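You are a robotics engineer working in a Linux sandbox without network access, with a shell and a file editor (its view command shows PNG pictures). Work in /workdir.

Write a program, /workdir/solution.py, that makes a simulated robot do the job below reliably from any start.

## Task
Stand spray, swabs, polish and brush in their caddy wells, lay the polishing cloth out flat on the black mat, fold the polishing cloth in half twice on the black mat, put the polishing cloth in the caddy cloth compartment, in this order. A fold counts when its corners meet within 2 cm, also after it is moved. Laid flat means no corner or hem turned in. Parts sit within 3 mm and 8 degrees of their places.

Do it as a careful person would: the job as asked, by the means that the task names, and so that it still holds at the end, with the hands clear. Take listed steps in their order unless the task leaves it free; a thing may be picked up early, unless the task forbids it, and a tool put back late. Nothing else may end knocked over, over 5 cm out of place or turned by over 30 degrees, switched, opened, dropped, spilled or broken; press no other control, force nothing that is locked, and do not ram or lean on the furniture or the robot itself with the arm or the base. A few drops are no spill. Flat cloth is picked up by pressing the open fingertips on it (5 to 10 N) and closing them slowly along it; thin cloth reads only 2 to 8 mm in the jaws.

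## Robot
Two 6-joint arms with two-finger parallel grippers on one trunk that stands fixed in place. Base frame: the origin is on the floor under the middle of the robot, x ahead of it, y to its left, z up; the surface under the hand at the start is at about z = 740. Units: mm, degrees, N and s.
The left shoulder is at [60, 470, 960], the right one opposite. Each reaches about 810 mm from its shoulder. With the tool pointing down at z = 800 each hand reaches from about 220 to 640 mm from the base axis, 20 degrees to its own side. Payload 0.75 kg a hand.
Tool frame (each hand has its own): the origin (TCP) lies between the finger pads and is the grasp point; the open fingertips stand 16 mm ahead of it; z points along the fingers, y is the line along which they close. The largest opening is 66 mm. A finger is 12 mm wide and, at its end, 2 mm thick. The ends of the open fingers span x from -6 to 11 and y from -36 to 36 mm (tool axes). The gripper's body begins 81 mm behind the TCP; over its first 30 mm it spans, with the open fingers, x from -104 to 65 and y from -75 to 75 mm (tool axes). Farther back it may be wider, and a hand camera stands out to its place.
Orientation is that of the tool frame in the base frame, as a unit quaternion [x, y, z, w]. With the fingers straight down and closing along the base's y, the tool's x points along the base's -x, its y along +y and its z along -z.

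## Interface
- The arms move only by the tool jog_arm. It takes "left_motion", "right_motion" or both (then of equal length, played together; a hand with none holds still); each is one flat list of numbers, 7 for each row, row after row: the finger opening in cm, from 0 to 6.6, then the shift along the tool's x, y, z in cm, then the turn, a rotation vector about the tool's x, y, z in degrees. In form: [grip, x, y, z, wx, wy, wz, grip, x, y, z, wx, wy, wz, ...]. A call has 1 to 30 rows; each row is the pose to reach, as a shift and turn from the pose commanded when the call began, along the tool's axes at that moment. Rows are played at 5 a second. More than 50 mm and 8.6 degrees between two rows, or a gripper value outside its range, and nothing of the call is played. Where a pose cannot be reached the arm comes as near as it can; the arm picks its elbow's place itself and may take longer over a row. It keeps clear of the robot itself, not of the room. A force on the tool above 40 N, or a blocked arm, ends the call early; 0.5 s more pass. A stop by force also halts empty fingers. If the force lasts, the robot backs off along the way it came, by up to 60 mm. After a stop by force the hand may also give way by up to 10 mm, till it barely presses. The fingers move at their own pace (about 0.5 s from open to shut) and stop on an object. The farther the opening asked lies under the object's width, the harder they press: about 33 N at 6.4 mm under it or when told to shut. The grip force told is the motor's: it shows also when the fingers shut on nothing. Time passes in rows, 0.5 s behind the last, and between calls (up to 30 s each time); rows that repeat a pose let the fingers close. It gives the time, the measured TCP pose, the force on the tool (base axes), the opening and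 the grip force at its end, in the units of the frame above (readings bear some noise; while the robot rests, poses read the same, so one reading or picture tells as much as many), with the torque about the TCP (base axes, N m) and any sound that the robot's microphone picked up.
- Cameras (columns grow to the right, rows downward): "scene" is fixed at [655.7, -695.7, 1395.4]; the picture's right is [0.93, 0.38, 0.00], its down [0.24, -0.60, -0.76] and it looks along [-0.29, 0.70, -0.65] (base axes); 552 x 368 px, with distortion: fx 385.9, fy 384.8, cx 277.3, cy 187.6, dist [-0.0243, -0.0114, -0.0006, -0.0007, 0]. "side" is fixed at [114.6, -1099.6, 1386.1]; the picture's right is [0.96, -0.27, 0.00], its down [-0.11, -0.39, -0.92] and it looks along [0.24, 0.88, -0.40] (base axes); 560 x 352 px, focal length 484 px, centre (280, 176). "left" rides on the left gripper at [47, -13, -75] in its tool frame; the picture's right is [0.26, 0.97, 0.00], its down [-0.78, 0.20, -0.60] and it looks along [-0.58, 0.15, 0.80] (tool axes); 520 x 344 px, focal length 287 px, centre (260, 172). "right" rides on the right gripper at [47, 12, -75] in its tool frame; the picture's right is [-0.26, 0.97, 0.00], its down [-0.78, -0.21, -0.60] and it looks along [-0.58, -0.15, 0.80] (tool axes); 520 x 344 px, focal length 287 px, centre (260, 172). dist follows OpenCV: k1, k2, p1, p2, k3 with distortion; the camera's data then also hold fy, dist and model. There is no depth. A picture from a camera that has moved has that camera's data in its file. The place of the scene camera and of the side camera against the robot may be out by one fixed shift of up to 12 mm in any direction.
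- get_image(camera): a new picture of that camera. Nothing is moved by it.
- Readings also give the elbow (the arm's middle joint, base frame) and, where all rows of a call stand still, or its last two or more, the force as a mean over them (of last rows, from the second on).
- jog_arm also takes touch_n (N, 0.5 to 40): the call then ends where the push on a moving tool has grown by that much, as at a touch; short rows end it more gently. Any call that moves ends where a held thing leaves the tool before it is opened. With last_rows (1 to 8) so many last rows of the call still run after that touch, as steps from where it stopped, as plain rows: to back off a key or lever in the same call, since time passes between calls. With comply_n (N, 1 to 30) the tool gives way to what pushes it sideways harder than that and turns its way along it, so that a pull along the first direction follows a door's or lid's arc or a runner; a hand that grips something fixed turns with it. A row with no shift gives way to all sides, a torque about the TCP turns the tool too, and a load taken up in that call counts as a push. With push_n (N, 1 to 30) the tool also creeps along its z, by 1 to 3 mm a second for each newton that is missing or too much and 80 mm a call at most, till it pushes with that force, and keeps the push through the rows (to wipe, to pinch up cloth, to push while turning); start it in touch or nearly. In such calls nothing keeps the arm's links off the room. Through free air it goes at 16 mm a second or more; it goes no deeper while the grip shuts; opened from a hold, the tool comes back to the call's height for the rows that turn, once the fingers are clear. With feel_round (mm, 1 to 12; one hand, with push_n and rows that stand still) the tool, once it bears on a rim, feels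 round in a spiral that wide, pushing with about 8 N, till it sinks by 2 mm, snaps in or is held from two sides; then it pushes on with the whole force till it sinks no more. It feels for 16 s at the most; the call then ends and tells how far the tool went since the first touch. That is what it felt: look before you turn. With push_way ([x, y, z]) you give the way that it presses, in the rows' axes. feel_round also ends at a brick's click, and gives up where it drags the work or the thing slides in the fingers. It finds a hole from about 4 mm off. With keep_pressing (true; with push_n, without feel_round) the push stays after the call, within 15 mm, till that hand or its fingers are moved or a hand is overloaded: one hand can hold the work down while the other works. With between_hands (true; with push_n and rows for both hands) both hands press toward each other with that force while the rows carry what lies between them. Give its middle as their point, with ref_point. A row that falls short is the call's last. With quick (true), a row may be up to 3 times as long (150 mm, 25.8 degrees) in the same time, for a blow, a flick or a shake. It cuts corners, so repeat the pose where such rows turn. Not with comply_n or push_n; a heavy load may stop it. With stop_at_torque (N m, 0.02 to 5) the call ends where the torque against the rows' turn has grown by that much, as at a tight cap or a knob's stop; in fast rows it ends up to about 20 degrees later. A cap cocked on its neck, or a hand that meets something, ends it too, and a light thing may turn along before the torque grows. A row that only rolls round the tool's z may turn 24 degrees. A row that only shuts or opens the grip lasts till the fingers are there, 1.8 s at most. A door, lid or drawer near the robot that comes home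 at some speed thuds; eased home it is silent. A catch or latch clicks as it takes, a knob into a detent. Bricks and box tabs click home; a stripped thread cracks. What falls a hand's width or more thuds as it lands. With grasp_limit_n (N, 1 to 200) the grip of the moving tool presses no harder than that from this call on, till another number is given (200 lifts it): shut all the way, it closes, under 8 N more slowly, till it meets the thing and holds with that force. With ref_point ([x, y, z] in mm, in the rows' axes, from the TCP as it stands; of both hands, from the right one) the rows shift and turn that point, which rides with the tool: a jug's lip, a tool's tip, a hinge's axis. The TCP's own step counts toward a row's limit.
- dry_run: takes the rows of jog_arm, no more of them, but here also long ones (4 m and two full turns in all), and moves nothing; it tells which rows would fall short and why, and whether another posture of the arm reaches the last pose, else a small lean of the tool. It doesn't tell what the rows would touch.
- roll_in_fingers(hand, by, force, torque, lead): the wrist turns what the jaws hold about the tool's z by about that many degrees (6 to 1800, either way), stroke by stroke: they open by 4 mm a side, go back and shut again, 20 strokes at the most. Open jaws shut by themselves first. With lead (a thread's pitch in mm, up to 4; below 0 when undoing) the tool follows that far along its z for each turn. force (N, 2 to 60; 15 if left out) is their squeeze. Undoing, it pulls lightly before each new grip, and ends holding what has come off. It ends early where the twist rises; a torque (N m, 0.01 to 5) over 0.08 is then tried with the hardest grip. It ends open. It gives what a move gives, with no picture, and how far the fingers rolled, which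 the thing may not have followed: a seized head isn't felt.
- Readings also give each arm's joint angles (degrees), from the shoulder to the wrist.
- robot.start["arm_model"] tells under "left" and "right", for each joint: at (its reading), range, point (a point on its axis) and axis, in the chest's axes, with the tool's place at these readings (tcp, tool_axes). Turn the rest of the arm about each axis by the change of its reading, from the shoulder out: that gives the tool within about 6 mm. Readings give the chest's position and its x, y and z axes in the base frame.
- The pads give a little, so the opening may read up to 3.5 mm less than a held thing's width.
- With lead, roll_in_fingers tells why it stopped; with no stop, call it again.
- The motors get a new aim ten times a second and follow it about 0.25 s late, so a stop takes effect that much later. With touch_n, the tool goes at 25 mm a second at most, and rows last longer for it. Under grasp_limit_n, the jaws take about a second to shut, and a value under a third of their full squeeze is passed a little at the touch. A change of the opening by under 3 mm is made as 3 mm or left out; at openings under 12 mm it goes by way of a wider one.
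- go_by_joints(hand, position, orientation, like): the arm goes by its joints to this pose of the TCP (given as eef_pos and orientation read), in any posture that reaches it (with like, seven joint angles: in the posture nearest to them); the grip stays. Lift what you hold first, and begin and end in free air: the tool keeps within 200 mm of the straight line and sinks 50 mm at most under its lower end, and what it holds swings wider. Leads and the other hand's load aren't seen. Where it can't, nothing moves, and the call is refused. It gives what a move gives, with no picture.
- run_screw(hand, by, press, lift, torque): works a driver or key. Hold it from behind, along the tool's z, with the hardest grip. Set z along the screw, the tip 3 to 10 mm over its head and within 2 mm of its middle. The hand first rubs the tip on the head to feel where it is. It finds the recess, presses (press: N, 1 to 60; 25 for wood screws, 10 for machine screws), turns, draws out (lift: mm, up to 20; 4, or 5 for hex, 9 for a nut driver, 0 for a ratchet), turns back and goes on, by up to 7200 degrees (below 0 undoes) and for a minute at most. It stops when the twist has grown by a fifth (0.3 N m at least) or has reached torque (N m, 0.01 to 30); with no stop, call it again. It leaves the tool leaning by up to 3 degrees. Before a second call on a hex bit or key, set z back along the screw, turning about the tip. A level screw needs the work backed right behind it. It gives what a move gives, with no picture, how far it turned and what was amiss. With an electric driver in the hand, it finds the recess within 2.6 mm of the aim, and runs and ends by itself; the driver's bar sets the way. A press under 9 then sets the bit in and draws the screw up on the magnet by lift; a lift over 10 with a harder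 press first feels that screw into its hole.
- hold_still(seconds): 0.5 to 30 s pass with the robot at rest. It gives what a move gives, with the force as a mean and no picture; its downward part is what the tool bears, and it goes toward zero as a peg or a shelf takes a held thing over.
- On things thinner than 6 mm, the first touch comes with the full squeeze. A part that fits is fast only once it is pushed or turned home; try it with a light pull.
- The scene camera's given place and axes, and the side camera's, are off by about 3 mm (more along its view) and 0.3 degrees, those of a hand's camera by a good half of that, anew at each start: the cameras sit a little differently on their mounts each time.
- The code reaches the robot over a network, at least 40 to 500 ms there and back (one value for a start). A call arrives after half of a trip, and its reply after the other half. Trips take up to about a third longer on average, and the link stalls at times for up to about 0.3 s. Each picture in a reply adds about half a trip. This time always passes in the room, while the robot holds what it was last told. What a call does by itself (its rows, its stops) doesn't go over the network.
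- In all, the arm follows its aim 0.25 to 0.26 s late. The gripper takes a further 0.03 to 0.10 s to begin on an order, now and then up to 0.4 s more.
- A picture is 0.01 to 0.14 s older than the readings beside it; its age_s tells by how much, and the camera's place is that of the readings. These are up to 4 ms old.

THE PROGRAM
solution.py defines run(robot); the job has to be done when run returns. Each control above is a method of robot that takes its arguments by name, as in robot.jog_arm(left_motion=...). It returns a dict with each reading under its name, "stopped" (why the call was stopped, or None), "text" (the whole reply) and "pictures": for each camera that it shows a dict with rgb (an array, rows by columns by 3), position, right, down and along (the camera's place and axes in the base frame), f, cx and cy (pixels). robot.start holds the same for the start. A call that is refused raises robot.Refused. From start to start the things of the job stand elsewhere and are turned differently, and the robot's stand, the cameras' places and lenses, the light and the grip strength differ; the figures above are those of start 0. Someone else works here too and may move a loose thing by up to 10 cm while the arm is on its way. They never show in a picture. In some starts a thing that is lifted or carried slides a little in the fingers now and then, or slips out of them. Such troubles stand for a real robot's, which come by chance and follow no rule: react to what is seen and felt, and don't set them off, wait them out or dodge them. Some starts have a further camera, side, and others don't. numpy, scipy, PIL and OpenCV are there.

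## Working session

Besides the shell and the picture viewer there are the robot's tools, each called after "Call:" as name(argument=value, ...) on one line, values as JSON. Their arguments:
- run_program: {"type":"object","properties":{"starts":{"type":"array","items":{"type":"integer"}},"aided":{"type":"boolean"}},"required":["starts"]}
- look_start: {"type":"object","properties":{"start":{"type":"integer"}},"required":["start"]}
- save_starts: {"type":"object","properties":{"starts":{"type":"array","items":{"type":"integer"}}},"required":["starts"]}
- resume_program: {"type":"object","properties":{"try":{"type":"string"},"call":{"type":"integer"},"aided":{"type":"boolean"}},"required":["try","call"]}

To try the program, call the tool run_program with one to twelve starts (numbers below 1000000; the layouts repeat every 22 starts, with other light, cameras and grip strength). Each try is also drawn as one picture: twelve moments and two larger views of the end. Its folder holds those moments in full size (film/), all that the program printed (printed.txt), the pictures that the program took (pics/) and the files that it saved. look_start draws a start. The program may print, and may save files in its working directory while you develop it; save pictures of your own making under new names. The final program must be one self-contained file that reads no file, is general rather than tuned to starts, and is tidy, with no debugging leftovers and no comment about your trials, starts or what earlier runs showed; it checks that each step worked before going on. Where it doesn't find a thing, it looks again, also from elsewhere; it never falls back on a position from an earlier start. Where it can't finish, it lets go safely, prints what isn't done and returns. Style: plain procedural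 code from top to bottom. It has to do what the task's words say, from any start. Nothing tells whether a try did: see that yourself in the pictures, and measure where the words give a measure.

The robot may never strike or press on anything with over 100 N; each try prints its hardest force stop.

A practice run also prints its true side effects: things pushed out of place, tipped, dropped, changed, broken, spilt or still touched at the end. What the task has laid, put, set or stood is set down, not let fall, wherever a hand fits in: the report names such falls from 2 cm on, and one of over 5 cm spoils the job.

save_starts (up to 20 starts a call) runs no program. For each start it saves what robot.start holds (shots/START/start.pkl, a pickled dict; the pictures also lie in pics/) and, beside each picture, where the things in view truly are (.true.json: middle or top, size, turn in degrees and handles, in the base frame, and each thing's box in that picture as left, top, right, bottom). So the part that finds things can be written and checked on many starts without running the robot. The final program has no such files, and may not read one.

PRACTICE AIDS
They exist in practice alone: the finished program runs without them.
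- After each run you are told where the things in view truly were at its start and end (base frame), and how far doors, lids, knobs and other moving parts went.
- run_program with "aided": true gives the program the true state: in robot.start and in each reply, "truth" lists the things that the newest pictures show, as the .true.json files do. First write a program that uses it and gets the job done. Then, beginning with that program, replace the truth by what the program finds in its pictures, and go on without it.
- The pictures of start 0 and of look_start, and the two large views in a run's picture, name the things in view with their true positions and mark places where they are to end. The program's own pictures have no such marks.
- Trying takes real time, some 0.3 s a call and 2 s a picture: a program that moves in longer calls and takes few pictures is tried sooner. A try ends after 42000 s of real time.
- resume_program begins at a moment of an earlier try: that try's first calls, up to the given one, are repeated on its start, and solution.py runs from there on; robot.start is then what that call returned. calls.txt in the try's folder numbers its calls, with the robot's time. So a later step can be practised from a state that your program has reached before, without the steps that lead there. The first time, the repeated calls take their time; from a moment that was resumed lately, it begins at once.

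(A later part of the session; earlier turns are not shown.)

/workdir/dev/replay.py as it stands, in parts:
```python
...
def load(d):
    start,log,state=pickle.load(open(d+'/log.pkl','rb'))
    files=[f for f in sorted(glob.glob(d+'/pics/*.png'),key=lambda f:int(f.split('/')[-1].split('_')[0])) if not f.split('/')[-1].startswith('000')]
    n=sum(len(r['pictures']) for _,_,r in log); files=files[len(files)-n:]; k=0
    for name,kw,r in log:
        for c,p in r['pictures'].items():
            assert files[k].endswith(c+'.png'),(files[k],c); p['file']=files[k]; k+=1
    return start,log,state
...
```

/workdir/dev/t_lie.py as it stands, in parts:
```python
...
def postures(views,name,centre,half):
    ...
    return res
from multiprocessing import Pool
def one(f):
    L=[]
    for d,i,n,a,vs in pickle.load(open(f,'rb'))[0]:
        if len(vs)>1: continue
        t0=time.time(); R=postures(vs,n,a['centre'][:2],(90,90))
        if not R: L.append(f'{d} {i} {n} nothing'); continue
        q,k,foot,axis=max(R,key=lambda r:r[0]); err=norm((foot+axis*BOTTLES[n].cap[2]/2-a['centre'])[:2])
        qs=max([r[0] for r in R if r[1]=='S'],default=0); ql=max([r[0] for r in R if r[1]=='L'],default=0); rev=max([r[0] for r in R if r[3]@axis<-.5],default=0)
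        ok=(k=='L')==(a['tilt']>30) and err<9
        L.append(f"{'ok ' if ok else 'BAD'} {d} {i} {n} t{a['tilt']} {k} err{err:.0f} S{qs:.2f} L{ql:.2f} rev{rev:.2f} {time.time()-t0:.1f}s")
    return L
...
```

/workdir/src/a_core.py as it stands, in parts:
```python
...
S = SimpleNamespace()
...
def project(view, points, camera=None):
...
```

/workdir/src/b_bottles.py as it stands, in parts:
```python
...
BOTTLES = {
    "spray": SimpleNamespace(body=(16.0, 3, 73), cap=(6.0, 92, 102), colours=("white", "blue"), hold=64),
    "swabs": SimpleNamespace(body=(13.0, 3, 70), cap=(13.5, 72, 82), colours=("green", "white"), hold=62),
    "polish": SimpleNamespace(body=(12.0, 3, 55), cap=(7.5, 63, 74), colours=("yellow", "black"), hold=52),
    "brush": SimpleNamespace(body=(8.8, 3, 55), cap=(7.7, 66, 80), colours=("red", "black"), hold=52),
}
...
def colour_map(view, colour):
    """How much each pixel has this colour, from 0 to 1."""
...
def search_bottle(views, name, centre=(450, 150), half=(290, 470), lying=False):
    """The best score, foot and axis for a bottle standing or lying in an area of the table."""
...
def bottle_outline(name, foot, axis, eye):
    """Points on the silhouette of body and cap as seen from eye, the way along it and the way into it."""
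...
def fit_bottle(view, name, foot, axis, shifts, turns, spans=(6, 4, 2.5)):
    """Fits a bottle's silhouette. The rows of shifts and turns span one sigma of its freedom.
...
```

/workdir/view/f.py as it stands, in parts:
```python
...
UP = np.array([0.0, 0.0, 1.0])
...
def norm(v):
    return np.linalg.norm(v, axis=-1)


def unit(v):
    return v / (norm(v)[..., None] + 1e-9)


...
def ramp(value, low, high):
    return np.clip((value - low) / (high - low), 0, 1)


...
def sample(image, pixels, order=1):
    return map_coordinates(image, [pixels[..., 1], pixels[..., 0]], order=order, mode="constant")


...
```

```bash
cd /workdir && cat src/a_core.py
```

```text
"""Stands four bottles in their caddy wells, then spreads, folds and stows the polishing cloth.

Lengths are in mm and angles in radians unless a name says otherwise. Poses are true poses in the
base frame: the arms' joint offsets are estimated from the edges of the mat and the caddy.
"""
from itertools import permutations, product, takewhile
from types import SimpleNamespace

import cv2
import numpy as np
from scipy.ndimage import gaussian_filter1d, map_coordinates, maximum_filter1d
from scipy.spatial.transform import Rotation

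HANDS = ("left", "right")
UP = np.array([0.0, 0.0, 1.0])
TABLE = 740.0
OPEN = 66.0
TIP = 16.0
SHOULDER = {"left": np.array([60.0, 470.0, 960.0]), "right": np.array([60.0, -470.0, 960.0])}
UPPER_ARM = np.array([59.55, 0.0, 300.0])
FOREARM = 300.0
WRIST_TO_TCP = 200.0
REACH = 588.0
TRUNK_FRONT, TRUNK_SIDE, TRUNK_TOP = 226.0, 300.0, 1045.0
HAND_CAMERA = {"left": (np.array([47.0, -13.0, -75.0]), np.array([-0.577, 0.154, 0.802])),
               "right": (np.array([47.0, 13.0, -75.0]), np.array([-0.577, -0.154, 0.802]))}

MAT_HALF = np.array([235.0, 198.0])
CADDY_HALF = np.array([102.0, 142.0])
CADDY_TOP = TABLE + 26.0
CADDY_FLOOR = TABLE + 4.0
COMPARTMENT = np.array([0.0, -40.0])
# x, y and radius of each well in the caddy's frame
WELLS = {"spray": (73.5, 99.4, 16.35), "swabs": (23.5, 99.4, 13.45),
         "polish": (-24.3, 99.4, 12.5), "brush": (-69.15, 99.4, 9.5)}

# Layout of the estimated state: per hand six joint offsets and the camera's turn and shift,
# the scene camera's turn and shift, and x, y and yaw of the mat and of the caddy.
SLOT = {"left": slice(0, 12), "right": slice(12, 24), "scene": slice(24, 30),
        "mat": slice(30, 33), "caddy": slice(33, 36)}
HAND_SIGMA = np.r_[[0.017] * 3, [0.045] * 3, [0.003] * 3, [1.5] * 3]
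STATE_SIGMA = np.r_[HAND_SIGMA, HAND_SIGMA, [0.006] * 3, [7.0] * 3, [15.0, 15.0, 0.04] * 2]
JOINT_PLAY = 0.002

S = SimpleNamespace()


class Unfinished(Exception):
    """A step could not be done."""


# ---------------------------------------------------------------- geometry

def rot(vector):
    return Rotation.from_rotvec(vector).as_matrix()


def rotvec(matrix):
    return Rotation.from_matrix(matrix).as_rotvec()


def rz(a):
    return np.array([[np.cos(a), -np.sin(a), 0], [np.sin(a), np.cos(a), 0], [0, 0, 1]])


def ry(a):
    return np.array([[np.cos(a), 0, np.sin(a)], [0, 1, 0], [-np.sin(a), 0, np.cos(a)]])


def norm(v):
    return np.linalg.norm(v, axis=-1)


def unit(v):
    return v / (norm(v)[..., None] + 1e-9)


def heading(v):
    return np.arctan2(v[1], v[0])


def direction(a):
    return np.array([np.cos(a), np.sin(a)])


def wrap(a):
    return (a + np.pi) % (2 * np.pi) - np.pi


def ramp(value, low, high):
    return np.clip((value - low) / (high - low), 0, 1)


def at(xy, z):
    xy = np.asarray(xy, float)[..., :2]
    return np.concatenate([xy, np.broadcast_to(z, xy.shape[:-1])[..., None]], -1)


def from_frame(origin, xy):
    return np.asarray(xy, float) @ rz(origin[2])[:2, :2].T + origin[:2]


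def to_frame(origin, xy):
    """A place in the frame whose x, y and yaw are given as origin."""
    return (np.asarray(xy, float)[..., :2] - origin[:2]) @ rz(origin[2])[:2, :2]


def frame(body):
    return S.x[SLOT[body]]


def tool_axes(yaw, lean=0.0):
    """Fingers down, leaning towards the heading yaw and closing level, across that heading."""
    return rz(yaw) @ ry(np.pi - lean)


def outward(hand, point):
    """The heading from the hand's shoulder to a point."""
    return heading(point[:2] - SHOULDER[hand][:2])


def tipped(axes, way, angle):
    """Tips the fingers towards the heading way."""
    return rot(angle * np.array([np.sin(way), -np.cos(way), 0])) @ axes


def leaning(hand, point, yaw, lean):
    """Fingers closing across the heading yaw, then leaning away from the shoulder."""
    return tipped(tool_axes(yaw), outward(hand, point), lean)


def forward(hand, q):
    upper = rz(q[0]) @ ry(q[1])
    fore = upper @ ry(q[2])
    axes = fore @ rz(q[3]) @ ry(q[4]) @ rz(q[5])
    return SHOULDER[hand] + upper @ UPPER_ARM + FOREARM * fore[:, 2] + WRIST_TO_TCP * axes[:, 2], axes


def inverse(hand, p, axes):
    wrist = p - WRIST_TO_TCP * axes[:, 2] - SHOULDER[hand]
    a, b, d = norm(UPPER_ARM), FOREARM, norm(wrist)
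    slope = np.arctan2(norm(wrist[:2]), wrist[2])
    upper = slope - np.arccos(np.clip((a * a + d * d - b * b) / (2 * a * d), -1, 1))
    fore = slope + np.arccos(np.clip((b * b + d * d - a * a) / (2 * b * d), -1, 1))
    shoulder = upper - np.arctan2(UPPER_ARM[0], UPPER_ARM[2])
    rest = (rz(heading(wrist)) @ ry(fore)).T @ axes
    roll = wrap(2 * heading(rest[:, 2])) / 2
    rest = rz(-roll) @ rest
    return np.array([heading(wrist), shoulder, fore - shoulder, roll,
                     np.arctan2(rest[0, 2], rest[2, 2]), np.arctan2(rest[1, 0], rest[1, 1])])


def reachable(hand, p, axes):
    """The pose lies well inside the arm's range and away from the stretched wrist."""
    if not 190 < norm(p - WRIST_TO_TCP * axes[:, 2] - SHOULDER[hand]) < REACH:
        return False
    q = np.degrees(inverse(hand, p, axes))
    p, axes = as_read(hand, p, axes)
    x, y, z = p - WRIST_TO_TCP * axes[:, 2]
    at_trunk = x < TRUNK_FRONT and abs(y) < TRUNK_SIDE and z < TRUNK_TOP
    return not at_trunk and q[1] < 66 and 10 < q[4] < 118 and abs(q[3]) < 70 and abs(q[5]) < 160


def within_reach(hand, xy):
    arm = xy - SHOULDER[hand][:2]
    return xy - unit(arm) * max(norm(arm) - 565, 0)


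def offset_pose(hand, q, offsets, p, axes):
    """Carries a pose that rides on the hand along with a change of the joint angles q."""
    (p0, axes0), (p1, axes1) = forward(hand, q), forward(hand, q + offsets)
    turn = axes1 @ axes0.T
    return p1 + turn @ (p - p0), turn @ axes


# ---------------------------------------------------------------- moving the arms

def joints(hand):
    q = np.radians(S.reading[hand + "_joint angles"])[[0, 1, 3, 4, 5, 6]]
    return q * [-1, 1, 1, -1, 1, -1] if hand == "left" else q


def pose(hand):
    """Where the tool truly is."""
    axes = Rotation.from_quat(S.reading[hand + "_orientation"]).as_matrix()
    return offset_pose(hand, joints(hand), S.x[SLOT[hand]][:6], np.array(S.reading[hand + "_eef_pos"]), axes)


def as_read(hand, p, axes):
    return offset_pose(hand, inverse(hand, p, axes), -S.x[SLOT[hand]][:6], p, axes)


def aim(hand):
    """The true pose that the present command stands for."""
    p, axes = S.command[hand]
    return offset_pose(hand, inverse(hand, p, axes), S.x[SLOT[hand]][:6], p, axes)


def rebase(hand, gain=1.0, turn_gain=0.0):
    """Takes a share of the tool's lag behind its command into the following moves."""
    p, axes = S.command[hand]
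    read_axes = Rotation.from_quat(S.reading[hand + "_orientation"]).as_matrix()
    S.command[hand] = (p + gain * (np.array(S.reading[hand + "_eef_pos"]) - p),
                       rot(turn_gain * rotvec(read_axes @ axes.T)) @ axes)


def grip_width(hand):
    return S.reading[hand + "_grip_width"]


def play(rows, **options):
    """Plays rows of (position, axes, opening) for each hand; returns why it stopped, or None."""
    for first in range(0, max(map(len, rows.values())), 30):
        motions, last = {}, {}
        for hand, poses in rows.items():
            p0, axes0 = S.command[hand]
            motion = []
            for p, axes, opening in poses[first:first + 30]:
                p, axes = as_read(hand, p, axes)
                motion += [opening / 10, *(axes0.T @ (p - p0) / 10), *np.degrees(rotvec(axes0.T @ axes))]
                last[hand] = (p, axes), opening
            motions[hand + "_motion"] = [float(v) for v in motion]
        S.reading = S.robot.jog_arm(**motions, **options)
        for hand in rows:
            S.command[hand], S.opening[hand] = last[hand]
            if S.reading["stopped"]:
                rebase(hand, 1.0, 1.0)
        if S.reading["stopped"]:
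            return S.reading["stopped"]
    return None


def move(paths, speed=200.0, openings=None, **options):
    """Moves one or both hands in step along straight lines through lists of (position, axes)."""
    rows = {hand: [] for hand in paths}
    now = {hand: aim(hand) for hand in paths}
    for goals in zip(*paths.values()):
        goals = dict(zip(paths, goals))
        turns = {hand: rotvec(goals[hand][1] @ now[hand][1].T) for hand in paths}
        count = max(max(norm(goals[hand][0] - now[hand][0]) / (speed / 5), norm(turns[hand]) / 0.125)
                    for hand in paths)
        for hand, (p, axes) in now.items():
            opening = float((openings or {}).get(hand, S.opening[hand]))
            for s in np.linspace(0, 1, int(count) + 2)[1:]:
                rows[hand].append((p + s * (goals[hand][0] - p), rot(s * turns[hand]) @ axes, opening))
        now = goals
    return play(rows, **options)


def go(hand, p, axes=None, speed=200.0, opening=None, **options):
    axes = aim(hand)[1] if axes is None else axes
    openings = None if opening is None else {hand: opening}
    return move({hand: [(np.asarray(p, float), axes)]}, speed, openings, **options)


def settle(goals, tolerance=1.5, tries=4):
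    """Works off the joints' friction until each hand is at its (position, axes)."""
    for _ in range(tries):
        if all(norm(pose(hand)[0] - goal[0]) < tolerance for hand, goal in goals.items()):
            break
        for hand in goals:
            rebase(hand, 0.85, 0.5)
        move({hand: [goal] for hand, goal in goals.items()})


def set_grip(hand, opening, rows=3, **options):
    play({hand: [(*aim(hand), opening)] * rows}, **options)


def travel(hand, p, axes, clear, speed=200.0, opening=None):
    """Goes to a pose by way of the height clear."""
    p0, axes0 = aim(hand)
    path = [(at(p0, clear), axes0)] if p0[2] < clear - 5 else []
    path += [(at(p, clear), axes)] if p[2] < clear - 5 else []
    stopped = move({hand: path + [(p, axes)]}, speed, None if opening is None else {hand: opening})
    if not stopped:
        rebase(hand, 0.4, 0.3)
    return stopped


def park(*hands):
    """Takes the empty hands back to their own sides, high above the table, and opens them."""
    paths = {}
    for hand in hands:
        p, axes = aim(hand)
        side = np.sign(SHOULDER[hand][1])
        inward = at(unit(SHOULDER[hand][:2] - p[:2]), 0) * 25 * (norm(SHOULDER[hand][:2] - p[:2]) > 500)
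        paths[hand] = [(at(p + inward, max(p[2], TABLE + 160)), axes),
                       (np.array([330.0, side * 340, TABLE + 290]), tool_axes(-side * 0.45))]
    move(paths, openings={hand: OPEN for hand in hands})


# ---------------------------------------------------------------- cameras

def finger_free(hand, opening, shape):
    """The pixels of a hand camera that its fingers do not cover."""
    a = np.array([263 - 1.45 * opening, 107 - 0.36 * opening])
    b = np.array([263 + 1.40 * opening, 107 + 0.35 * opening])
    shut = OPEN - opening
    fingers = [[a + [8, -8], [0, np.interp(opening, [40, 66], [104, 84])], [0, 344],
                [56 + 2.9 * shut, 344], a + [9, 30]],
               [b + [0, -9], [520, 208 - 0.27 * shut], [520, 344], [371 - 1.9 * shut, 344], b + [-19, 20]]]
    free = np.ones(shape, np.float32)
    for finger in fingers:
        cv2.fillPoly(free, [np.round(finger).astype(np.int32)], 0)
    return free if hand == "left" else np.ascontiguousarray(free[:, ::-1])


def make_view(name, picture):
    rgb = (picture["rgb"] * S.balance[name]).astype(np.float32)
    mean = rgb.mean(2) + 10
    view = SimpleNamespace(
        name=name, raw=picture["rgb"], rgb=rgb, light=mean, colourful=(rgb.max(2) - rgb.min(2)) / mean,
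        warm=(rgb[..., 0] - rgb[..., 2]) / mean, free=np.ones(mean.shape, np.float32),
        f=np.array([picture["f"], picture.get("fy", picture["f"])]),
        centre=np.array([picture["cx"], picture["cy"]]) - 0.5, dist=picture.get("dist", np.zeros(5)),
        given=(np.array(picture["position"], float), Rotation.from_matrix(
            np.array([picture["right"], picture["down"], picture["along"]]).T).as_matrix()))
    if name in HANDS:
        view.q = joints(name)
        view.free = finger_free(name, grip_width(name), mean.shape)
        if grip_width(name) > OPEN - 1:
            # the mounts vary, so pixels next to the grey fingers count only once they have shown a colour
            S.lit[name] = np.maximum(S.lit[name], view.free * (view.colourful > 0.45) * (mean > 100))
            view.free = np.maximum(cv2.erode(view.free, np.ones((33, 11))), cv2.erode(S.lit[name], np.ones((3, 3))))
    view.p, view.axes = camera_pose(view, S.x)
    return view


def camera_pose(view, x, play_in_joints=0.0):
    own = x[SLOT[view.name]]
    p, axes = view.given
    p, axes = p + axes @ own[-3:], axes @ rot(own[-6:-3])
    return offset_pose(view.name, view.q, own[:6] + play_in_joints, p, axes) if view.name in HANDS else (p, axes)


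def project(view, points, camera=None):
    p, axes = camera or (view.p, view.axes)
    local = (points - p) @ axes
    depth = np.maximum(local[..., 2], 1.0)
    x, y = local[..., 0] / depth, local[..., 1] / depth
    k1, k2, p1, p2, k3 = view.dist
    r = np.minimum(x * x + y * y, 1.5)
    radial = 1 + r * (k1 + r * (k2 + r * k3))
    return np.stack([x * radial + 2 * p1 * x * y + p2 * (r + 2 * x * x),
                     y * radial + p1 * (r + 2 * y * y) + 2 * p2 * x * y], -1) * view.f + view.centre


def sample(image, pixels, order=1):
    return map_coordinates(image, [pixels[..., 1], pixels[..., 0]], order=order, mode="constant")


def table_grid(centre, half, step):
    xs, ys = (np.arange(c - h, c + h + step / 2, step) for c, h in zip(centre, half))
    return np.stack(np.meshgrid(xs, ys, indexing="ij"), -1)


def view_pose(hand, target, distance, yaw=None, row=0.0):
    """The steepest reachable pose whose camera sees the target from this distance.

    row turns the line of sight from the picture's middle towards its top (radians).
    """
    place, along = HAND_CAMERA[hand]
    sight = place + distance * unit(along + row * np.array([0.78, 1.3 * -along[1], 0.6]))
    yaw = outward(hand, target) if yaw is None else yaw
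    for lean in np.radians(np.arange(-24, 40, 4)):
        axes = leaning(hand, target, yaw, lean)
        if reachable(hand, target - axes @ sight, axes):
            return target - axes @ sight, axes
    return None


# ---------------------------------------------------------------- mat, caddy and self-calibration

def outline(half, step):
    """Points on a rectangle's sides, with their outward normals."""
    points, normals = [], []
    for normal in np.array([[1.0, 0], [-1, 0], [0, 1], [0, -1]]):
        length = half @ np.abs(normal[::-1])
        for s in np.linspace(6 - length, length - 6, int(2 * length / step)):
            points.append(normal * half + s * normal[::-1])
            normals.append(normal)
    return np.array(points), np.array(normals)


def landmarks(view):
    """Edge points of mat, caddy and wells: rows of x, y, normal, z and kind (0 mat, 1 caddy, 2 well)."""
    points, normals = outline(MAT_HALF + 0.3, 10)
    rows = [np.c_[points, normals, np.full(len(points), TABLE), np.zeros(len(points))]]
    points, normals = outline(CADDY_HALF - 0.4, 7)
    wall_seen = ((to_frame(frame("caddy"), view.p) - points) * normals).sum(1) > 0
    rows.append(np.c_[points, normals, np.where(wall_seen, TABLE, CADDY_TOP), np.ones(len(points))])
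    normals = direction(np.arange(24) * np.pi / 12).T
    for name, (x, y, radius) in WELLS.items():
        if name not in S.filled:
            rows.append(np.c_[[x, y] + radius * normals, normals, np.full(24, CADDY_TOP), np.full(24, 2)])
    return np.vstack(rows if S.caddy_known else rows[:1])


def landmark_points(marks, x, shift=0.0):
    xy = marks[:, :2] + shift
    return at(np.where(marks[:, 5:] == 0, from_frame(x[SLOT["mat"]], xy), from_frame(x[SLOT["caddy"]], xy)),
              marks[:, 4])


def landmark_pixels(view, marks, x, camera):
    """The landmarks' pixels and their outward normals in the picture."""
    pixels = project(view, landmark_points(marks, x), camera)
    along = project(view, landmark_points(marks, x, marks[:, [3, 2]] * [-1, 1]), camera) - pixels
    return pixels, unit(along[:, ::-1] * [-1, 1])


def strongest_step(profiles, allowed, offsets, least):
    """Sub-pixel place of the best rising step in each profile (sampled at half pixels)."""
    climb = np.where(allowed, profiles[:, 8:-4] - profiles[:, 4:-8], 0)
    offsets = offsets[6:-6]
    peak = (climb >= np.roll(climb, 1, 1)) & (climb >= np.roll(climb, -1, 1))
    score = peak * np.minimum(climb, 3 * least + 0.2 * climb) * (1 - 0.5 * (offsets / offsets[-1]) ** 2)
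    best = score[:, 1:-1].argmax(1) + 1
    rows = np.arange(len(climb))
    a, b, c = climb[rows, best - 1], climb[rows, best], climb[rows, best + 1]
    found = (score[rows, best] > least) & (a > 0) & (c > 0)
    return found, offsets[best] + 0.5 * np.clip((a - c) / (2 * (a - 2 * b + c) - 1e-6), -0.5, 0.5)


def measure_landmarks(view, marks, x, camera, span):
    """Searches across each edge; returns which could be seen, which were found, and where."""
    pixels, normals = landmark_pixels(view, marks, x, camera)
    offsets = np.arange(-span - 3, span + 3.1, 0.5)
    lines = pixels[:, None] + normals[:, None] * offsets[:, None]
    kind = marks[:, 5:]
    red, light = sample(view.rgb[..., 0], lines), sample(view.light, lines)
    profiles = np.where(kind == 0, red, np.where(kind == 1, red - sample(view.rgb[..., 2], lines), 2 * light))
    free, grey = sample(view.free, lines) > 0.99, sample(view.colourful, lines) < 0.35
    outside = np.where(kind == 2, grey[:, 12:] & (light[:, 12:] < 190), sample(view.warm, lines)[:, 10:-2] > 0.15)
    found, shift = strongest_step(profiles, free[:, :-12] & free[:, 12:] & grey[:, :-12] & outside, offsets, 15)
    return free.all(1), found, pixels + normals * shift[:, None], normals


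def jacobian(function, x, steps):
    base = function(x)
    return base, np.array([(function(x + step) - base) / step.sum() for step in np.diag(steps)]).T


def robust_fit(residual, x, prior, covariance, noise, outlier, rounds=3):
    """Gauss-Newton fit with a Gaussian prior; returns the estimate and its covariance."""
    information = np.linalg.inv(covariance)
    steps = 0.01 * np.sqrt(np.diag(covariance))
    for _ in range(rounds):
        r, slope = jacobian(residual, x, steps)
        weighted = slope.T / (1 + (r / outlier) ** 2) / noise ** 2
        hessian = weighted @ slope + information
        x = x - np.linalg.solve(hessian, weighted @ r + information @ (x - prior))
    return x, np.linalg.inv(hessian)


def coarse_turn(view, marks):
    """The turn of a hand camera that best lays the landmarks on the picture's edges."""
    pixels, normals = landmark_pixels(view, marks, S.x, None)
    near = (np.abs(pixels - view.centre) < view.centre + 60).all(1) & (marks[:, 5] < 2)
    points, normals = landmark_points(marks, S.x)[near][::2], normals[near][::2]
    pivot = forward(view.name, view.q)[0]
    steps = np.radians(np.arange(-9, 9.1, 1.0))
    turns = np.stack(np.meshgrid(steps, steps, steps), -1).reshape(-1, 3)
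    pixels = project(view, (points - pivot) @ rot(turns) + pivot)
    colour = cv2.GaussianBlur(np.clip(view.warm, 0.1, 0.4) / 0.3, (0, 0), 2)
    grey = cv2.GaussianBlur((view.colourful < 0.3).astype(np.float32), (0, 0), 2)
    inner, outer = pixels - 3 * normals, pixels + 3 * normals
    fit = (sample(colour, outer, 0) - sample(colour, inner, 0)) * sample(grey, inner, 0) - 0.1
    score = (fit * sample(view.free, inner, 0) * sample(view.free, outer, 0)).sum(1) - 10 * norm(turns)
    turn = rot(turns[score.argmax()])
    return pivot + turn @ (view.p - pivot), turn @ view.axes


def calibrate(view):
    """Refines the state and the view's pose from the edges in it; notes whether they fit."""
    marks = landmarks(view)
    size = len(S.x)
    prior = np.r_[S.x, np.zeros(6)]
    covariance = np.diag(np.r_[np.zeros(size), np.full(6, JOINT_PLAY ** 2)])
    covariance[:size, :size] = S.covariance
    camera, spans = (view.p, view.axes), (7, 4, 2.5)
    if view.name not in S.calibrated:
        camera, spans = coarse_turn(view, marks) if view.name in HANDS else camera, (12, 7, 4, 2.5)
    x = prior
    for span in spans:
        seen, found, pixels, normals = measure_landmarks(view, marks, x, camera, span)

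        def residual(v):
            predicted = project(view, landmark_points(marks[found], v), camera_pose(view, v, v[size:]))
            return ((predicted - pixels[found]) * normals[found]).sum(1)

        if span == 12:
            x, _ = robust_fit(residual, x, prior, covariance, 4.0, 100.0, 2)
        x, fitted = robust_fit(residual, x, prior, covariance, span / 3, span / 5)
        camera = camera_pose(view, x, x[size:])
    good = found.copy()
    good[found] = np.abs(residual(x)) < 1.0
    view.caddy_edges = (good & (marks[:, 5] == 1)).sum()
    surprise = (x - prior) @ np.linalg.solve(covariance, x - prior)
    view.fits = good.sum() >= max(15, 0.3 * seen.sum()) and surprise < 60
    if not view.fits and seen.sum() > 20: dbg("cal", view.name, good.sum(), seen.sum(), surprise)
    if view.fits:
        S.x, S.covariance = x[:size], fitted[:size, :size]
        view.p, view.axes = camera
        S.calibrated.add(view.name)
        if not S.caddy_known:
            balance_white(view)
    return view


def balance_white(view):
    """Takes the mat's grey as the camera's neutral colour."""
    pixels = project(view, at(from_frame(frame("mat"), table_grid((0, 0), MAT_HALF - 15, 10)), TABLE))
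    pixels = pixels[(sample(view.free, pixels) > 0.99) & (sample(view.colourful, pixels) < 0.35)]
    if len(pixels) > 50:
        grey = np.array([np.median(sample(view.rgb[..., k], pixels)) for k in range(3)])
        S.balance[view.name] = S.balance[view.name] * grey.mean() / grey


def snap(name):
    return make_view(name, S.robot.get_image(camera=name)["pictures"][name])


def look(name):
    return calibrate(snap(name))


def search_body(views, body):
    """Finds the mat or the caddy as a grey rectangle in coloured surroundings; returns x, y and yaw."""
    step = 4.0
    grid = table_grid((500, 50), (480, 640), step)
    half, z = (MAT_HALF, TABLE) if body == "mat" else (CADDY_HALF, CADDY_TOP - 10)
    total = sum(sample(view.free * np.clip((view.colourful - 0.3) / 0.1, -1, 1), project(view, at(grid, z)))
                for view in views)
    colour = np.clip(total, -1, 1).astype(np.float32)
    offsets = table_grid((0, 0), [step * int(norm(half) / step + 8)] * 2, step)
    best = (-np.inf, None)
    for yaw in np.radians(np.arange(-30, 31, 2)):
        beyond = (np.abs(to_frame(np.array([0, 0, yaw]), offsets)) - half).max(-1)
        kernel = 1.0 * ((beyond > 0) & (beyond < 16)) - 1.0 * ((beyond < 0) & (beyond > -16)) - 0.05 * (beyond < 0)
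        score = cv2.filter2D(colour, -1, (kernel / np.abs(kernel).sum()).astype(np.float32),
                             borderType=cv2.BORDER_CONSTANT)
        i, j = np.unravel_index(score.argmax(), score.shape)
        if score[i, j] > best[0]:
            best = (score[i, j], np.r_[grid[i, j], yaw])
    return best[1]


def loosen(body, place, yaw):
    """Widens the uncertainty of a body that may have moved."""
    S.covariance[SLOT[body], SLOT[body]] += np.diag(np.array([place, place, yaw]) ** 2)


def snap_at(hand, target, distance, yaw=None, row=0.0):
    """Takes a hand's camera to where it sees the target, or a place nearer to its shoulder."""
    inward = at(unit(SHOULDER[hand][:2] - target[:2]), 0)
    for shift in (0, 40, -40, 80, -80, 120, 160, 200, 260):
        goal = view_pose(hand, target + shift * inward, distance, yaw, row)
        if goal:
            travel(hand, *goal, clear=TABLE + 170)
            break
    return snap(hand)


def find_mat():
    """Finds the mat, and calibrates the cameras on its corners."""
    views = [snap("scene")]
    for _ in range(2):
        S.x[SLOT["mat"]] = search_body(views, "mat")
        if calibrate(views[0]).fits:
            break
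        views = [snap("scene")] + [snap_at(hand, at((450, SHOULDER[hand][1] / 5), TABLE), 420) for hand in HANDS]
        park(*HANDS)
    for hand in HANDS:
        side = np.sign(SHOULDER[hand][1])
        for xy, distance, turn in (((-170, 150), 330, 0.0), ((130, 150), 400, 0.5), ((-170, 150), 260, -0.7)):
            target = at(from_frame(frame("mat"), np.multiply(xy, [1, side])), TABLE)
            calibrate(snap_at(hand, target, distance, outward(hand, target) + side * turn))
        park(hand)
        if hand not in S.calibrated:
            raise Unfinished("the black mat was not found")


def find_caddy():
    """Finds the caddy beside the mat from three places above it."""
    S.caddy_known = False
    for distance in (380, 440):
        views = [snap_at("left", at(from_frame(frame("mat"), xy), TABLE), distance, row=row)
                 for xy, row in (((-60, 260), 0.1), ((60, 350), 0.25), ((-40, 430), 0.1))]
        S.x[SLOT["caddy"]] = search_body(views, "caddy")
        S.covariance[SLOT["caddy"]] = S.covariance[:, SLOT["caddy"]] = 0
        loosen("caddy", 8, 0.04)
        S.caddy_known = True
        dbg("caddy", frame("caddy"), truth("disc") and truth("disc")["centre"])
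        if sum(calibrate(view).caddy_edges for view in views) > 50:
            return
        S.caddy_known = False
    raise Unfinished("the caddy was not found")


def begin(robot):
    S.robot, S.reading = robot, robot.start
    S.x, S.covariance = np.zeros(len(STATE_SIGMA)), np.diag(STATE_SIGMA ** 2)
    S.command = {hand: pose(hand) for hand in HANDS}
    S.opening = {hand: OPEN for hand in HANDS}
    S.balance = {name: np.ones(3) for name in (*HANDS, "scene")}
    S.lit = dict.fromkeys(HANDS, 0)
    S.calibrated, S.filled, S.bottles, S.caddy_known = set(), set(), {}, False


# ---------------------------------------------------------------- the shape of the hands
# A grip is the place of the fingertips on the table with the tool's yaw and lean: (xy, yaw, lean).

# balls that enclose a hand: middle in the tool's frame, and radius
HAND_BALLS = np.array([(-80, 0, -112, 30), (0, -40, -95, 34), (0, 40, -95, 34), (45, 0, -85, 20),
                       (0, 0, -150, 45), (0, 0, -200, 45), (0, 0, -40, 26)], float)
PLATFORM_FRONT, PLATFORM_TOP = 173.0, 848.0


def hand_gap(first, second):
    a, b = (p + HAND_BALLS[:, :3] @ axes.T for p, axes in (first, second))
    return (norm(a[:, None] - b) - HAND_BALLS[:, 3] - HAND_BALLS[:, 3:]).min()


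def room_between(goals):
    """The free room between the hands at their (position, axes), both truly and as the robot reads them."""
    return min(hand_gap(*goals.values()), hand_gap(*(as_read(hand, *goal) for hand, goal in goals.items())))


def tip_pose(grip, height=0.0):
    """The tool pose whose lowest fingertip edge is this high over the grip's place."""
    xy, yaw, lean = grip
    axes = tool_axes(yaw, lean)
    return at(xy, TABLE + height) - TIP * axes[:, 2] - np.interp(lean, [-0.15, 0.15], [-6, 9]) * axes[:, 0], axes


def fingertips(hand):
    p, axes = pose(hand)
    return p + TIP * axes[:, 2]


def clear_of_room(p, axes, lowest=CADDY_TOP):
    """The hand's body keeps off the robot's platform and the caddy, and elsewhere well above lowest."""
    middles, radii = p + HAND_BALLS[:-1, :3] @ axes.T, HAND_BALLS[:-1, 3:]
    over_caddy = (np.abs(to_frame(frame("caddy"), middles)) < CADDY_HALF + radii).all(1)
    x, _, z = (middles - radii).T
    return (z > np.where(x < PLATFORM_FRONT, PLATFORM_TOP, np.where(over_caddy, CADDY_TOP, lowest) + 12)).all()
```

```bash
cd /workdir && python3 - <<'E'
s=open('dev/t_lie.py').read()
s=s.replace("    for d,i,n,a,vs in pickle.load(open(f,'rb'))[0]:","    items,S.x=pickle.load(open(f,'rb'))\n    for d,i,n,a,vs in items:")
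open('dev/t_lie.py','w').write(s)
E
export OMP_NUM_THREADS=1 OPENBLAS_NUM_THREADS=1; time timeout 550 python3 dev/t_lie.py > view/t_lie.txt 2>&1; wc -l view/t_lie.txt; grep -c '^ok' view/t_lie.txt; grep -v '^ok' view/t_lie.txt | head -60; grep '^ok' view/t_lie.txt | awk 'NR%4==0' | head -40
```

```text
126 view/t_lie.txt
111
BAD 22044 288 polish t90 L err14 S0.19 L0.95 rev0.79 0.5s
BAD 22044 667 brush t90 L err27 S0.45 L0.67 rev0.62 0.5s
BAD 22045 401 polish t90 L err23 S0.17 L1.00 rev0.77 0.5s
BAD 22045 403 polish t90 L err28 S0.21 L0.53 rev0.35 0.5s
BAD 22048 370 polish t90 L err14 S0.17 L0.62 rev0.58 0.5s
BAD 22049 784 polish t90 L err11 S0.26 L0.85 rev0.56 0.5s
BAD 22049 787 polish t90 L err11 S0.21 L0.89 rev0.68 0.5s
BAD 22049 797 polish t90 L err12 S0.23 L0.65 rev0.56 0.5s
BAD 22054 65 spray t90 L err37 S0.29 L0.53 rev0.47 0.6s
BAD 22054 118 spray t90 L err38 S0.00 L0.85 rev0.85 0.5s
BAD 22054 320 polish t0 S err10 S0.82 L0.29 rev0.00 0.5s
BAD 22054 363 brush t0 S err11 S0.97 L0.31 rev0.00 0.5s
BAD 22055 281 polish t90 L err25 S0.13 L0.81 rev0.77 0.5s
BAD 22060 336 polish t90 L err13 S0.20 L0.93 rev0.76 0.5s
BAD 22063 352 polish t90 L err35 S0.20 L0.74 rev0.74 0.5s
ok  22044 163 swabs t0 S err2 S0.86 L0.27 rev0.00 0.5s
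ok  22044 293 polish t90 L err2 S0.09 L0.80 rev0.53 0.5s
ok  22045 36 spray t0 S err2 S0.83 L0.30 rev0.00 0.6s
ok  22045 208 swabs t0 S err2 S0.92 L0.27 rev0.00 0.6s
ok  22045 348 polish t90 L err2 S0.17 L0.74 rev0.56 0.5s
ok  22046 117 spray t90 L err4 S0.00 L0.83 rev0.61 0.6s
ok  22046 270 swabs t0 S err4 S0.83 L0.24 rev0.00 0.5s
ok  22046 430 brush t90 L err4 S0.08 L0.76 rev0.67 0.5s
ok  22048 78 swabs t0 S err4 S0.89 L0.29 rev0.00 0.5s
ok  22048 368 polish t90 L err4 S0.15 L0.73 rev0.59 0.5s
ok  22049 243 swabs t0 S err3 S0.77 L0.21 rev0.00 0.5s
ok  22051 122 spray t90 L err3 S0.00 L0.83 rev0.62 0.5s
ok  22054 36 spray t0 S err6 S1.00 L0.35 rev0.00 0.6s
ok  22055 36 spray t0 S err5 S0.85 L0.28 rev0.00 0.6s
ok  22055 199 polish t0 S err5 S0.71 L0.32 rev0.00 0.6s
ok  22055 676 brush t0 S err5 S0.98 L0.31 rev0.00 0.5s
ok  22057 36 spray t0 S err3 S0.98 L0.38 rev0.00 0.6s
ok  22057 212 swabs t0 S err2 S0.79 L0.30 rev0.00 0.5s
ok  22058 67 spray t90 L err6 S0.52 L0.97 rev0.62 0.6s
ok  22058 252 swabs t89 L err7 S0.17 L0.80 rev0.65 0.7s
ok  22058 438 brush t0 S err5 S1.00 L0.35 rev0.00 0.5s
ok  22058 526 brush t90 L err4 S0.11 L0.76 rev0.73 0.5s
ok  22060 157 swabs t89 L err1 S0.29 L0.82 rev0.70 0.6s
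ok  22060 339 polish t90 L err4 S0.02 L0.69 rev0.59 0.5s
ok  22060 769 brush t90 L err2 S0.00 L0.80 rev0.48 0.5s
ok  22063 83 spray t90 L err4 S0.58 L0.76 rev0.55 0.6s
ok  22063 269 polish t0 S err5 S0.74 L0.33 rev0.00 0.5s
real	0m43.051s
user	1m5.552s
sys	0m4.026s
```

```bash
cd /workdir && cat > dev/t_lie2.py <<'E'
import pickle,glob,numpy as np,sys,time,cv2
exec(open('dev/t_lie.py').read().split('from multi')[0])
bad=[l.split() for l in open('view/t_lie.txt') if l.startswith('BAD')]
tiles=[]; cur=None
for b in bad[:20]:
    if b[1]!=cur: cur=b[1]; items,S.x=pickle.load(open(f'view/lie_{cur}.pkl','rb'))
    for d,i,n,a,vs in items:
        if str(i)==b[2] and len(vs)==1 and n==b[3]:
            v=vs[0]; q,k,foot,axis=max(postures(vs,n,a['centre'][:2],(90,90)),key=lambda r:r[0])
            c=project(v,np.array(a['centre'],float)); Z=3; o=c-60
            im=cv2.warpAffine(v.raw[...,::-1].copy(),np.array([[Z,0,-Z*o[0]],[0,Z,-Z*o[1]]]),(360,360),flags=cv2.INTER_CUBIC)
            for j,p in enumerate(project(v,bottle_outline(n,foot,axis,v.p)[0])): cv2.circle(im,tuple(((p-o)*Z).astype(int).tolist()),1,(255,0,255) if j<43 else (0,255,0),-1)
            cv2.circle(im,(180,180),3,(255,255,0),1); cv2.putText(im,' '.join(b[1:7]),(3,14),0,.5,(0,255,255)); tiles.append(im)
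tiles+=[tiles[0]*0]*(-len(tiles)%5)
cv2.imwrite('view/x.png',np.vstack([np.hstack(tiles[i:i+5]) for i in range(0,len(tiles),5)]))
E
python3 dev/t_lie2.py
```

```text
(no output)
```

View /workdir/view/x.png

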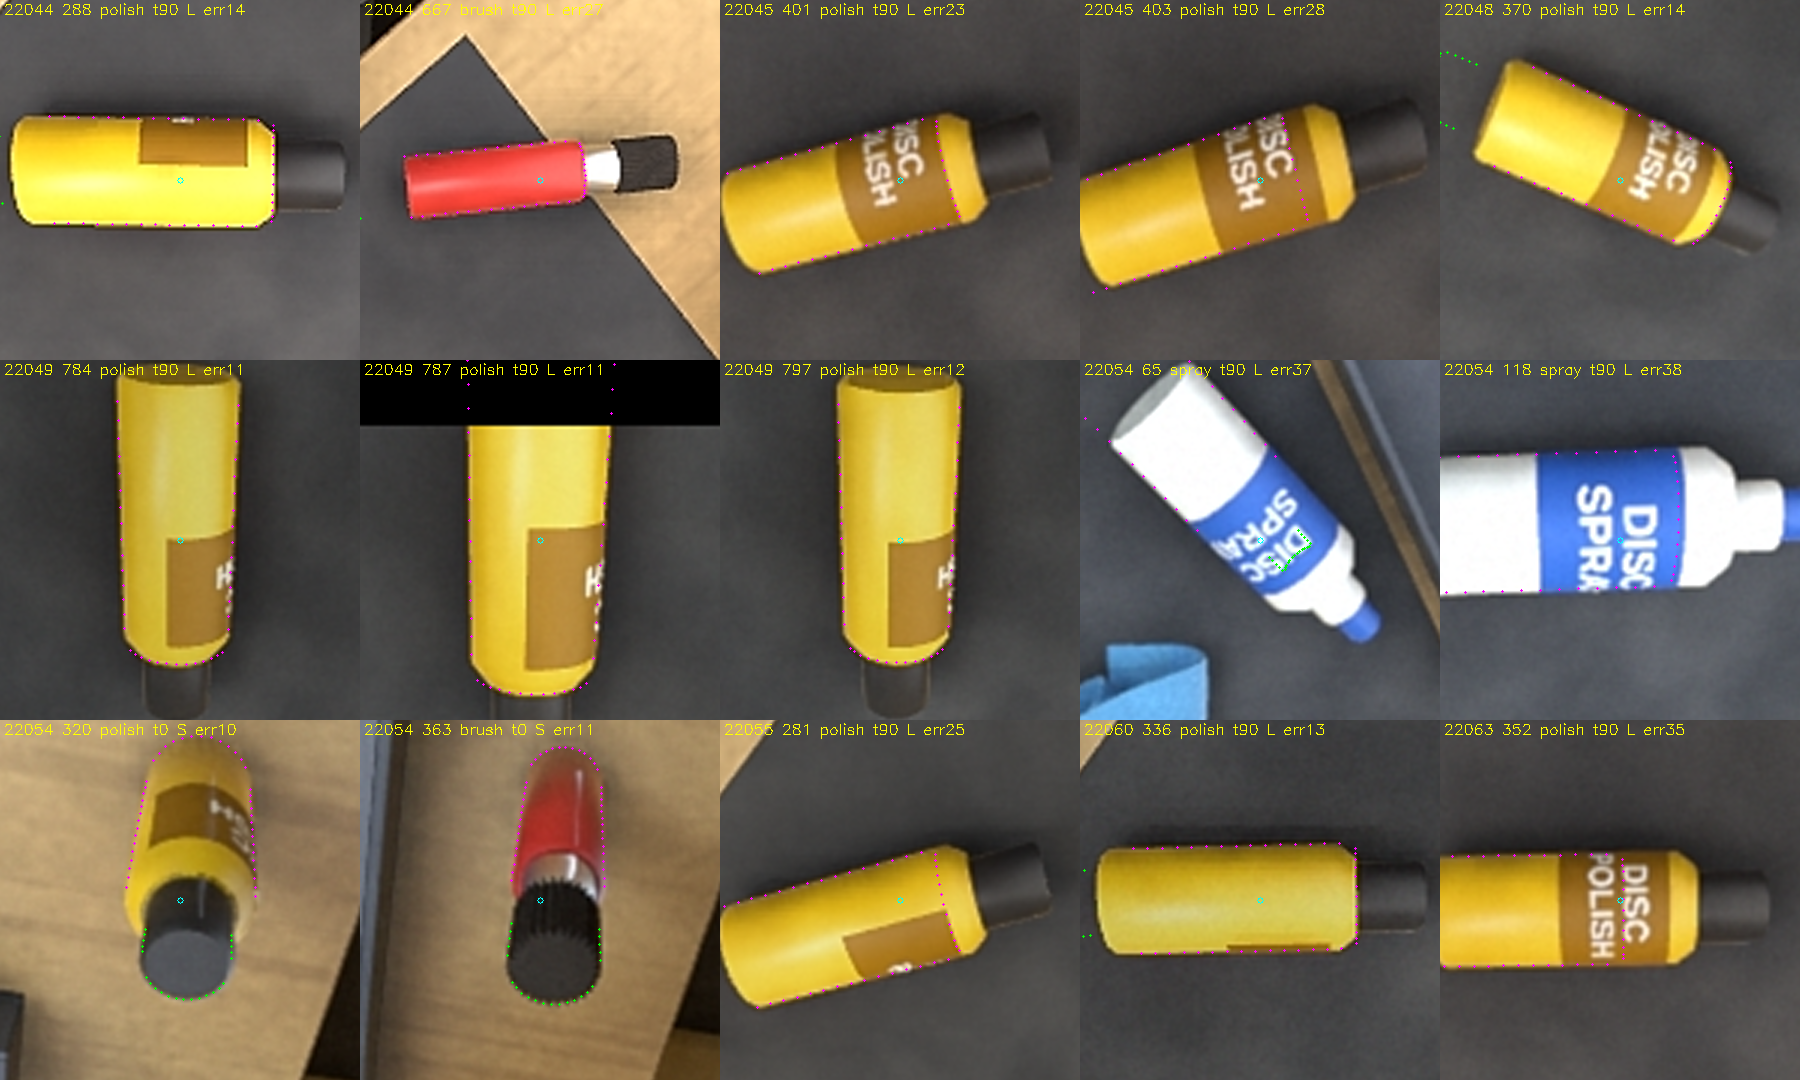

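```bash
cd /workdir && diff <(sed -n '/^def survey/,/^def other/p' dev/bak_b*_060.py) <(sed -n '/^def survey/,/^def other/p' src/b_bottles.py); sed -n '/^def stand_bottle/,$p' dev/bak_b*_060.py; cat dev/sumr.py; cat > dev/t_lie.py <<'E'
import pickle,glob,numpy as np,sys,time
exec(open('view/f.py').read())
def slide_along(views, name, foot, axis):
    """Slides and reverses a lying bottle on its line till the flanks of body and cap meet edges in the pictures."""
    bottle, steps = BOTTLES[name], np.arange(-120.0, 200.0)
    line = foot + steps[:, None] * axis
    body = cap = 0
    for view, sign in product(views, (-1, 1)):
        side = sign * unit(np.cross(axis, view.p - foot))

        def contrast(radius):
            pixels = project(view, line[:, None] + np.outer(radius + np.arange(-2, 2.1, 0.5), side))
            strip = gaussian_filter1d(np.array([sample(view.rgb[..., k], pixels) for k in range(3)]), 1.5, 1)
            return np.ptp(strip, 2).max(0) * (sample(view.free, pixels) > 0.99).all(1)

        body += ramp(contrast(bottle.body[0]), 15, 50)
        cap += ramp(contrast(bottle.cap[0]), 3, 20) * sample(colour_map(view, bottle.colours[1]), project(view, line))

    def score(option):
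        heights = option[1] * (steps - option[0])
        return sum(edge[(heights >= low) & (heights < top)].sum()
                   for edge, (_, low, top) in ((body, bottle.body), (cap, bottle.cap)))

    slide, sign = max(product(steps, (-1, 1)), key=score)
    global MARGIN; MARGIN=score((slide,sign))-max(score((s,-sign)) for s in steps)
    return foot + slide * axis, sign * axis
def postures(views,name,centre,half):
    res=[]
    for lying in (False,True):
        s,*found=search_bottle(views,name,centre,half,lying)
        if s<0.25: continue
        for v in views*2:
            *found,q=fit_bottle(v,name,*found,3*np.eye(3)[:2],[0.1*UP])
            if lying: found=slide_along(views,name,*found)
        res.append((q,'SL'[lying],*found))
    return res
from multiprocessing import Pool
def one(f):
    L=[]
    items,S.x=pickle.load(open(f,'rb'))
    for d,i,n,a,vs in items:
        if len(vs)>1: continue
        t0=time.time(); R=postures(vs,n,a['centre'][:2],(90,90))
        if not R: L.append(f'{d} {i} {n} nothing'); continue
        q,k,foot,axis=max(R,key=lambda r:r[0]); e=(foot+axis*BOTTLES[n].cap[2]/2-a['centre']); err=norm(e[:2])
        qs=max([r[0] for r in R if r[1]=='S'],default=0); ql=max([r[0] for r in R if r[1]=='L'],default=0)
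        ok=(k=='L')==(a['tilt']>30) and (err<7 and MARGIN>4 or k=='S')
        L.append(f"{'ok ' if ok else 'BAD'} {d} {i} {n} t{a['tilt']} {k} err{err:.0f} along{e@axis:.0f} S{qs:.2f} L{ql:.2f} m{MARGIN:.1f} {time.time()-t0:.1f}s")
    return L
print('\n'.join(sum(Pool(2).map(one,sorted(glob.glob('view/lie_*.pkl'))),[])))
E
export OMP_NUM_THREADS=1 OPENBLAS_NUM_THREADS=1; timeout 550 python3 dev/t_lie.py > view/t_lie.txt 2>&1; grep -c '^ok' view/t_lie.txt; grep -v '^ok' view/t_lie.txt | head -40; grep '^ok' view/t_lie.txt | grep ' L ' | awk '{printf "%s %s %s | ", $4,$8,$11}'; python3 dev/t_lie2.py
```

```text
16,21d15
< # ---------------------------------------------------------------- standing the bottles in their wells
< 
< def well_rim(name):
<     return at(from_frame(frame("caddy"), WELLS[name][:2]), CADDY_TOP)
< 
< 
def stand_bottle(name):
    for _ in range(6):
        if not S.bottles.get(name):
            survey()
        held = S.bottles[name] and S.bottles[name][1][2] > 0.5 and pick_standing(name)
        home = held and insert(name, held)
        rebase("left", np.array([0.7, 0.7, 0.5]))
        go("left", aim("left")[0], opening=2 * BOTTLES[name].body[0] + 22)
        go("left", at(aim("left")[0], TABLE + 170), speed=120)
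        set_grip("left", OPEN, 2)
        if home and seated(name):
            S.filled.add(name)
            S.bottles[name] = (at(well_rim(name), CADDY_FLOOR), UP)
            return
        dbg("RETRY", name, held, home, truth(TRUE[name]))
        S.bottles[name] = None
    raise Unfinished(f"the {name} would not go into its well")
import sys,re
for d in sys.argv[1:]:
    print('==',d)
    for l in open(d+'/dbg.txt'):
        if 'TRY' in l or 'REPLY' in l:
            l=re.sub(r"\{'name': '[^']*', 'centre': (\[.*?\]), 'size'.*?'yaw': (.*?), 'tilt': (\d+).*?\}",r"T\1 y\2 t\3",l).replace('.0,',',').replace('.0]',']').replace('TRY ','')
            print(re.sub(r' +',' ',l.strip())[:150])
121
BAD 22049 787 polish t90 L err9 along9 S0.24 L0.59 m12.2 0.3s
BAD 22049 797 polish t90 L err7 along7 S0.24 L0.64 m20.0 0.4s
BAD 22055 287 polish t90 L err8 along-7 S0.05 L0.77 m10.9 0.3s
BAD 22058 468 brush t90 L err7 along-7 S0.00 L0.70 m27.6 0.2s
BAD 22063 352 polish t90 L err7 along-7 S0.26 L0.74 m15.9 0.3s
swabs along-2 m19.6 | polish along-4 m20.7 | polish along1 m17.6 | polish along1 m17.9 | polish along-1 m17.8 | brush along-2 m26.9 | brush along-0 m23.3 | spray along2 m20.0 | spray along0 m18.4 | polish along-1 m22.0 | polish along-1 m22.0 | polish along-2 m16.8 | polish along-3 m14.4 | polish along-6 m8.5 | spray along5 m20.0 | spray along-1 m20.0 | spray along-1 m20.0 | brush along-1 m26.5 | brush along-3 m23.6 | brush along-3 m23.7 | brush along-2 m22.4 | swabs along5 m20.0 | polish along-6 m22.0 | polish along1 m16.0 | polish along2 m17.6 | polish along1 m16.3 | spray along-4 m20.0 | polish along6 m18.1 | spray along-2 m19.9 | spray along6 m20.0 | spray along1 m19.8 | spray along-0 m20.0 | spray along1 m20.0 | spray along5 m20.0 | polish along-1 m22.0 | polish along-4 m17.6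 | polish along-4 m16.0 | brush along1 m27.4 | brush along-2 m27.1 | spray along-3 m19.8 | spray along1 m20.0 | polish along0 m21.9 | spray along-6 m20.0 | spray along4 m20.0 | swabs along-5 m19.8 | swabs along3 m20.0 | brush along1 m24.9 | brush along1 m23.5 | brush along2 m21.5 | swabs along0 m20.0 | swabs along2 m20.0 | polish along-3 m22.0 | polish along1 m15.1 | polish along3 m16.3 | polish along1 m18.3 | brush along-4 m27.6 | brush along-3 m27.5 | spray along4 m20.0 | spray along5 m20.0 | spray along-2 m20.0 | polish along2 m22.0 | polish along-5 m18.8 | polish along-6 m17.5 | 
```

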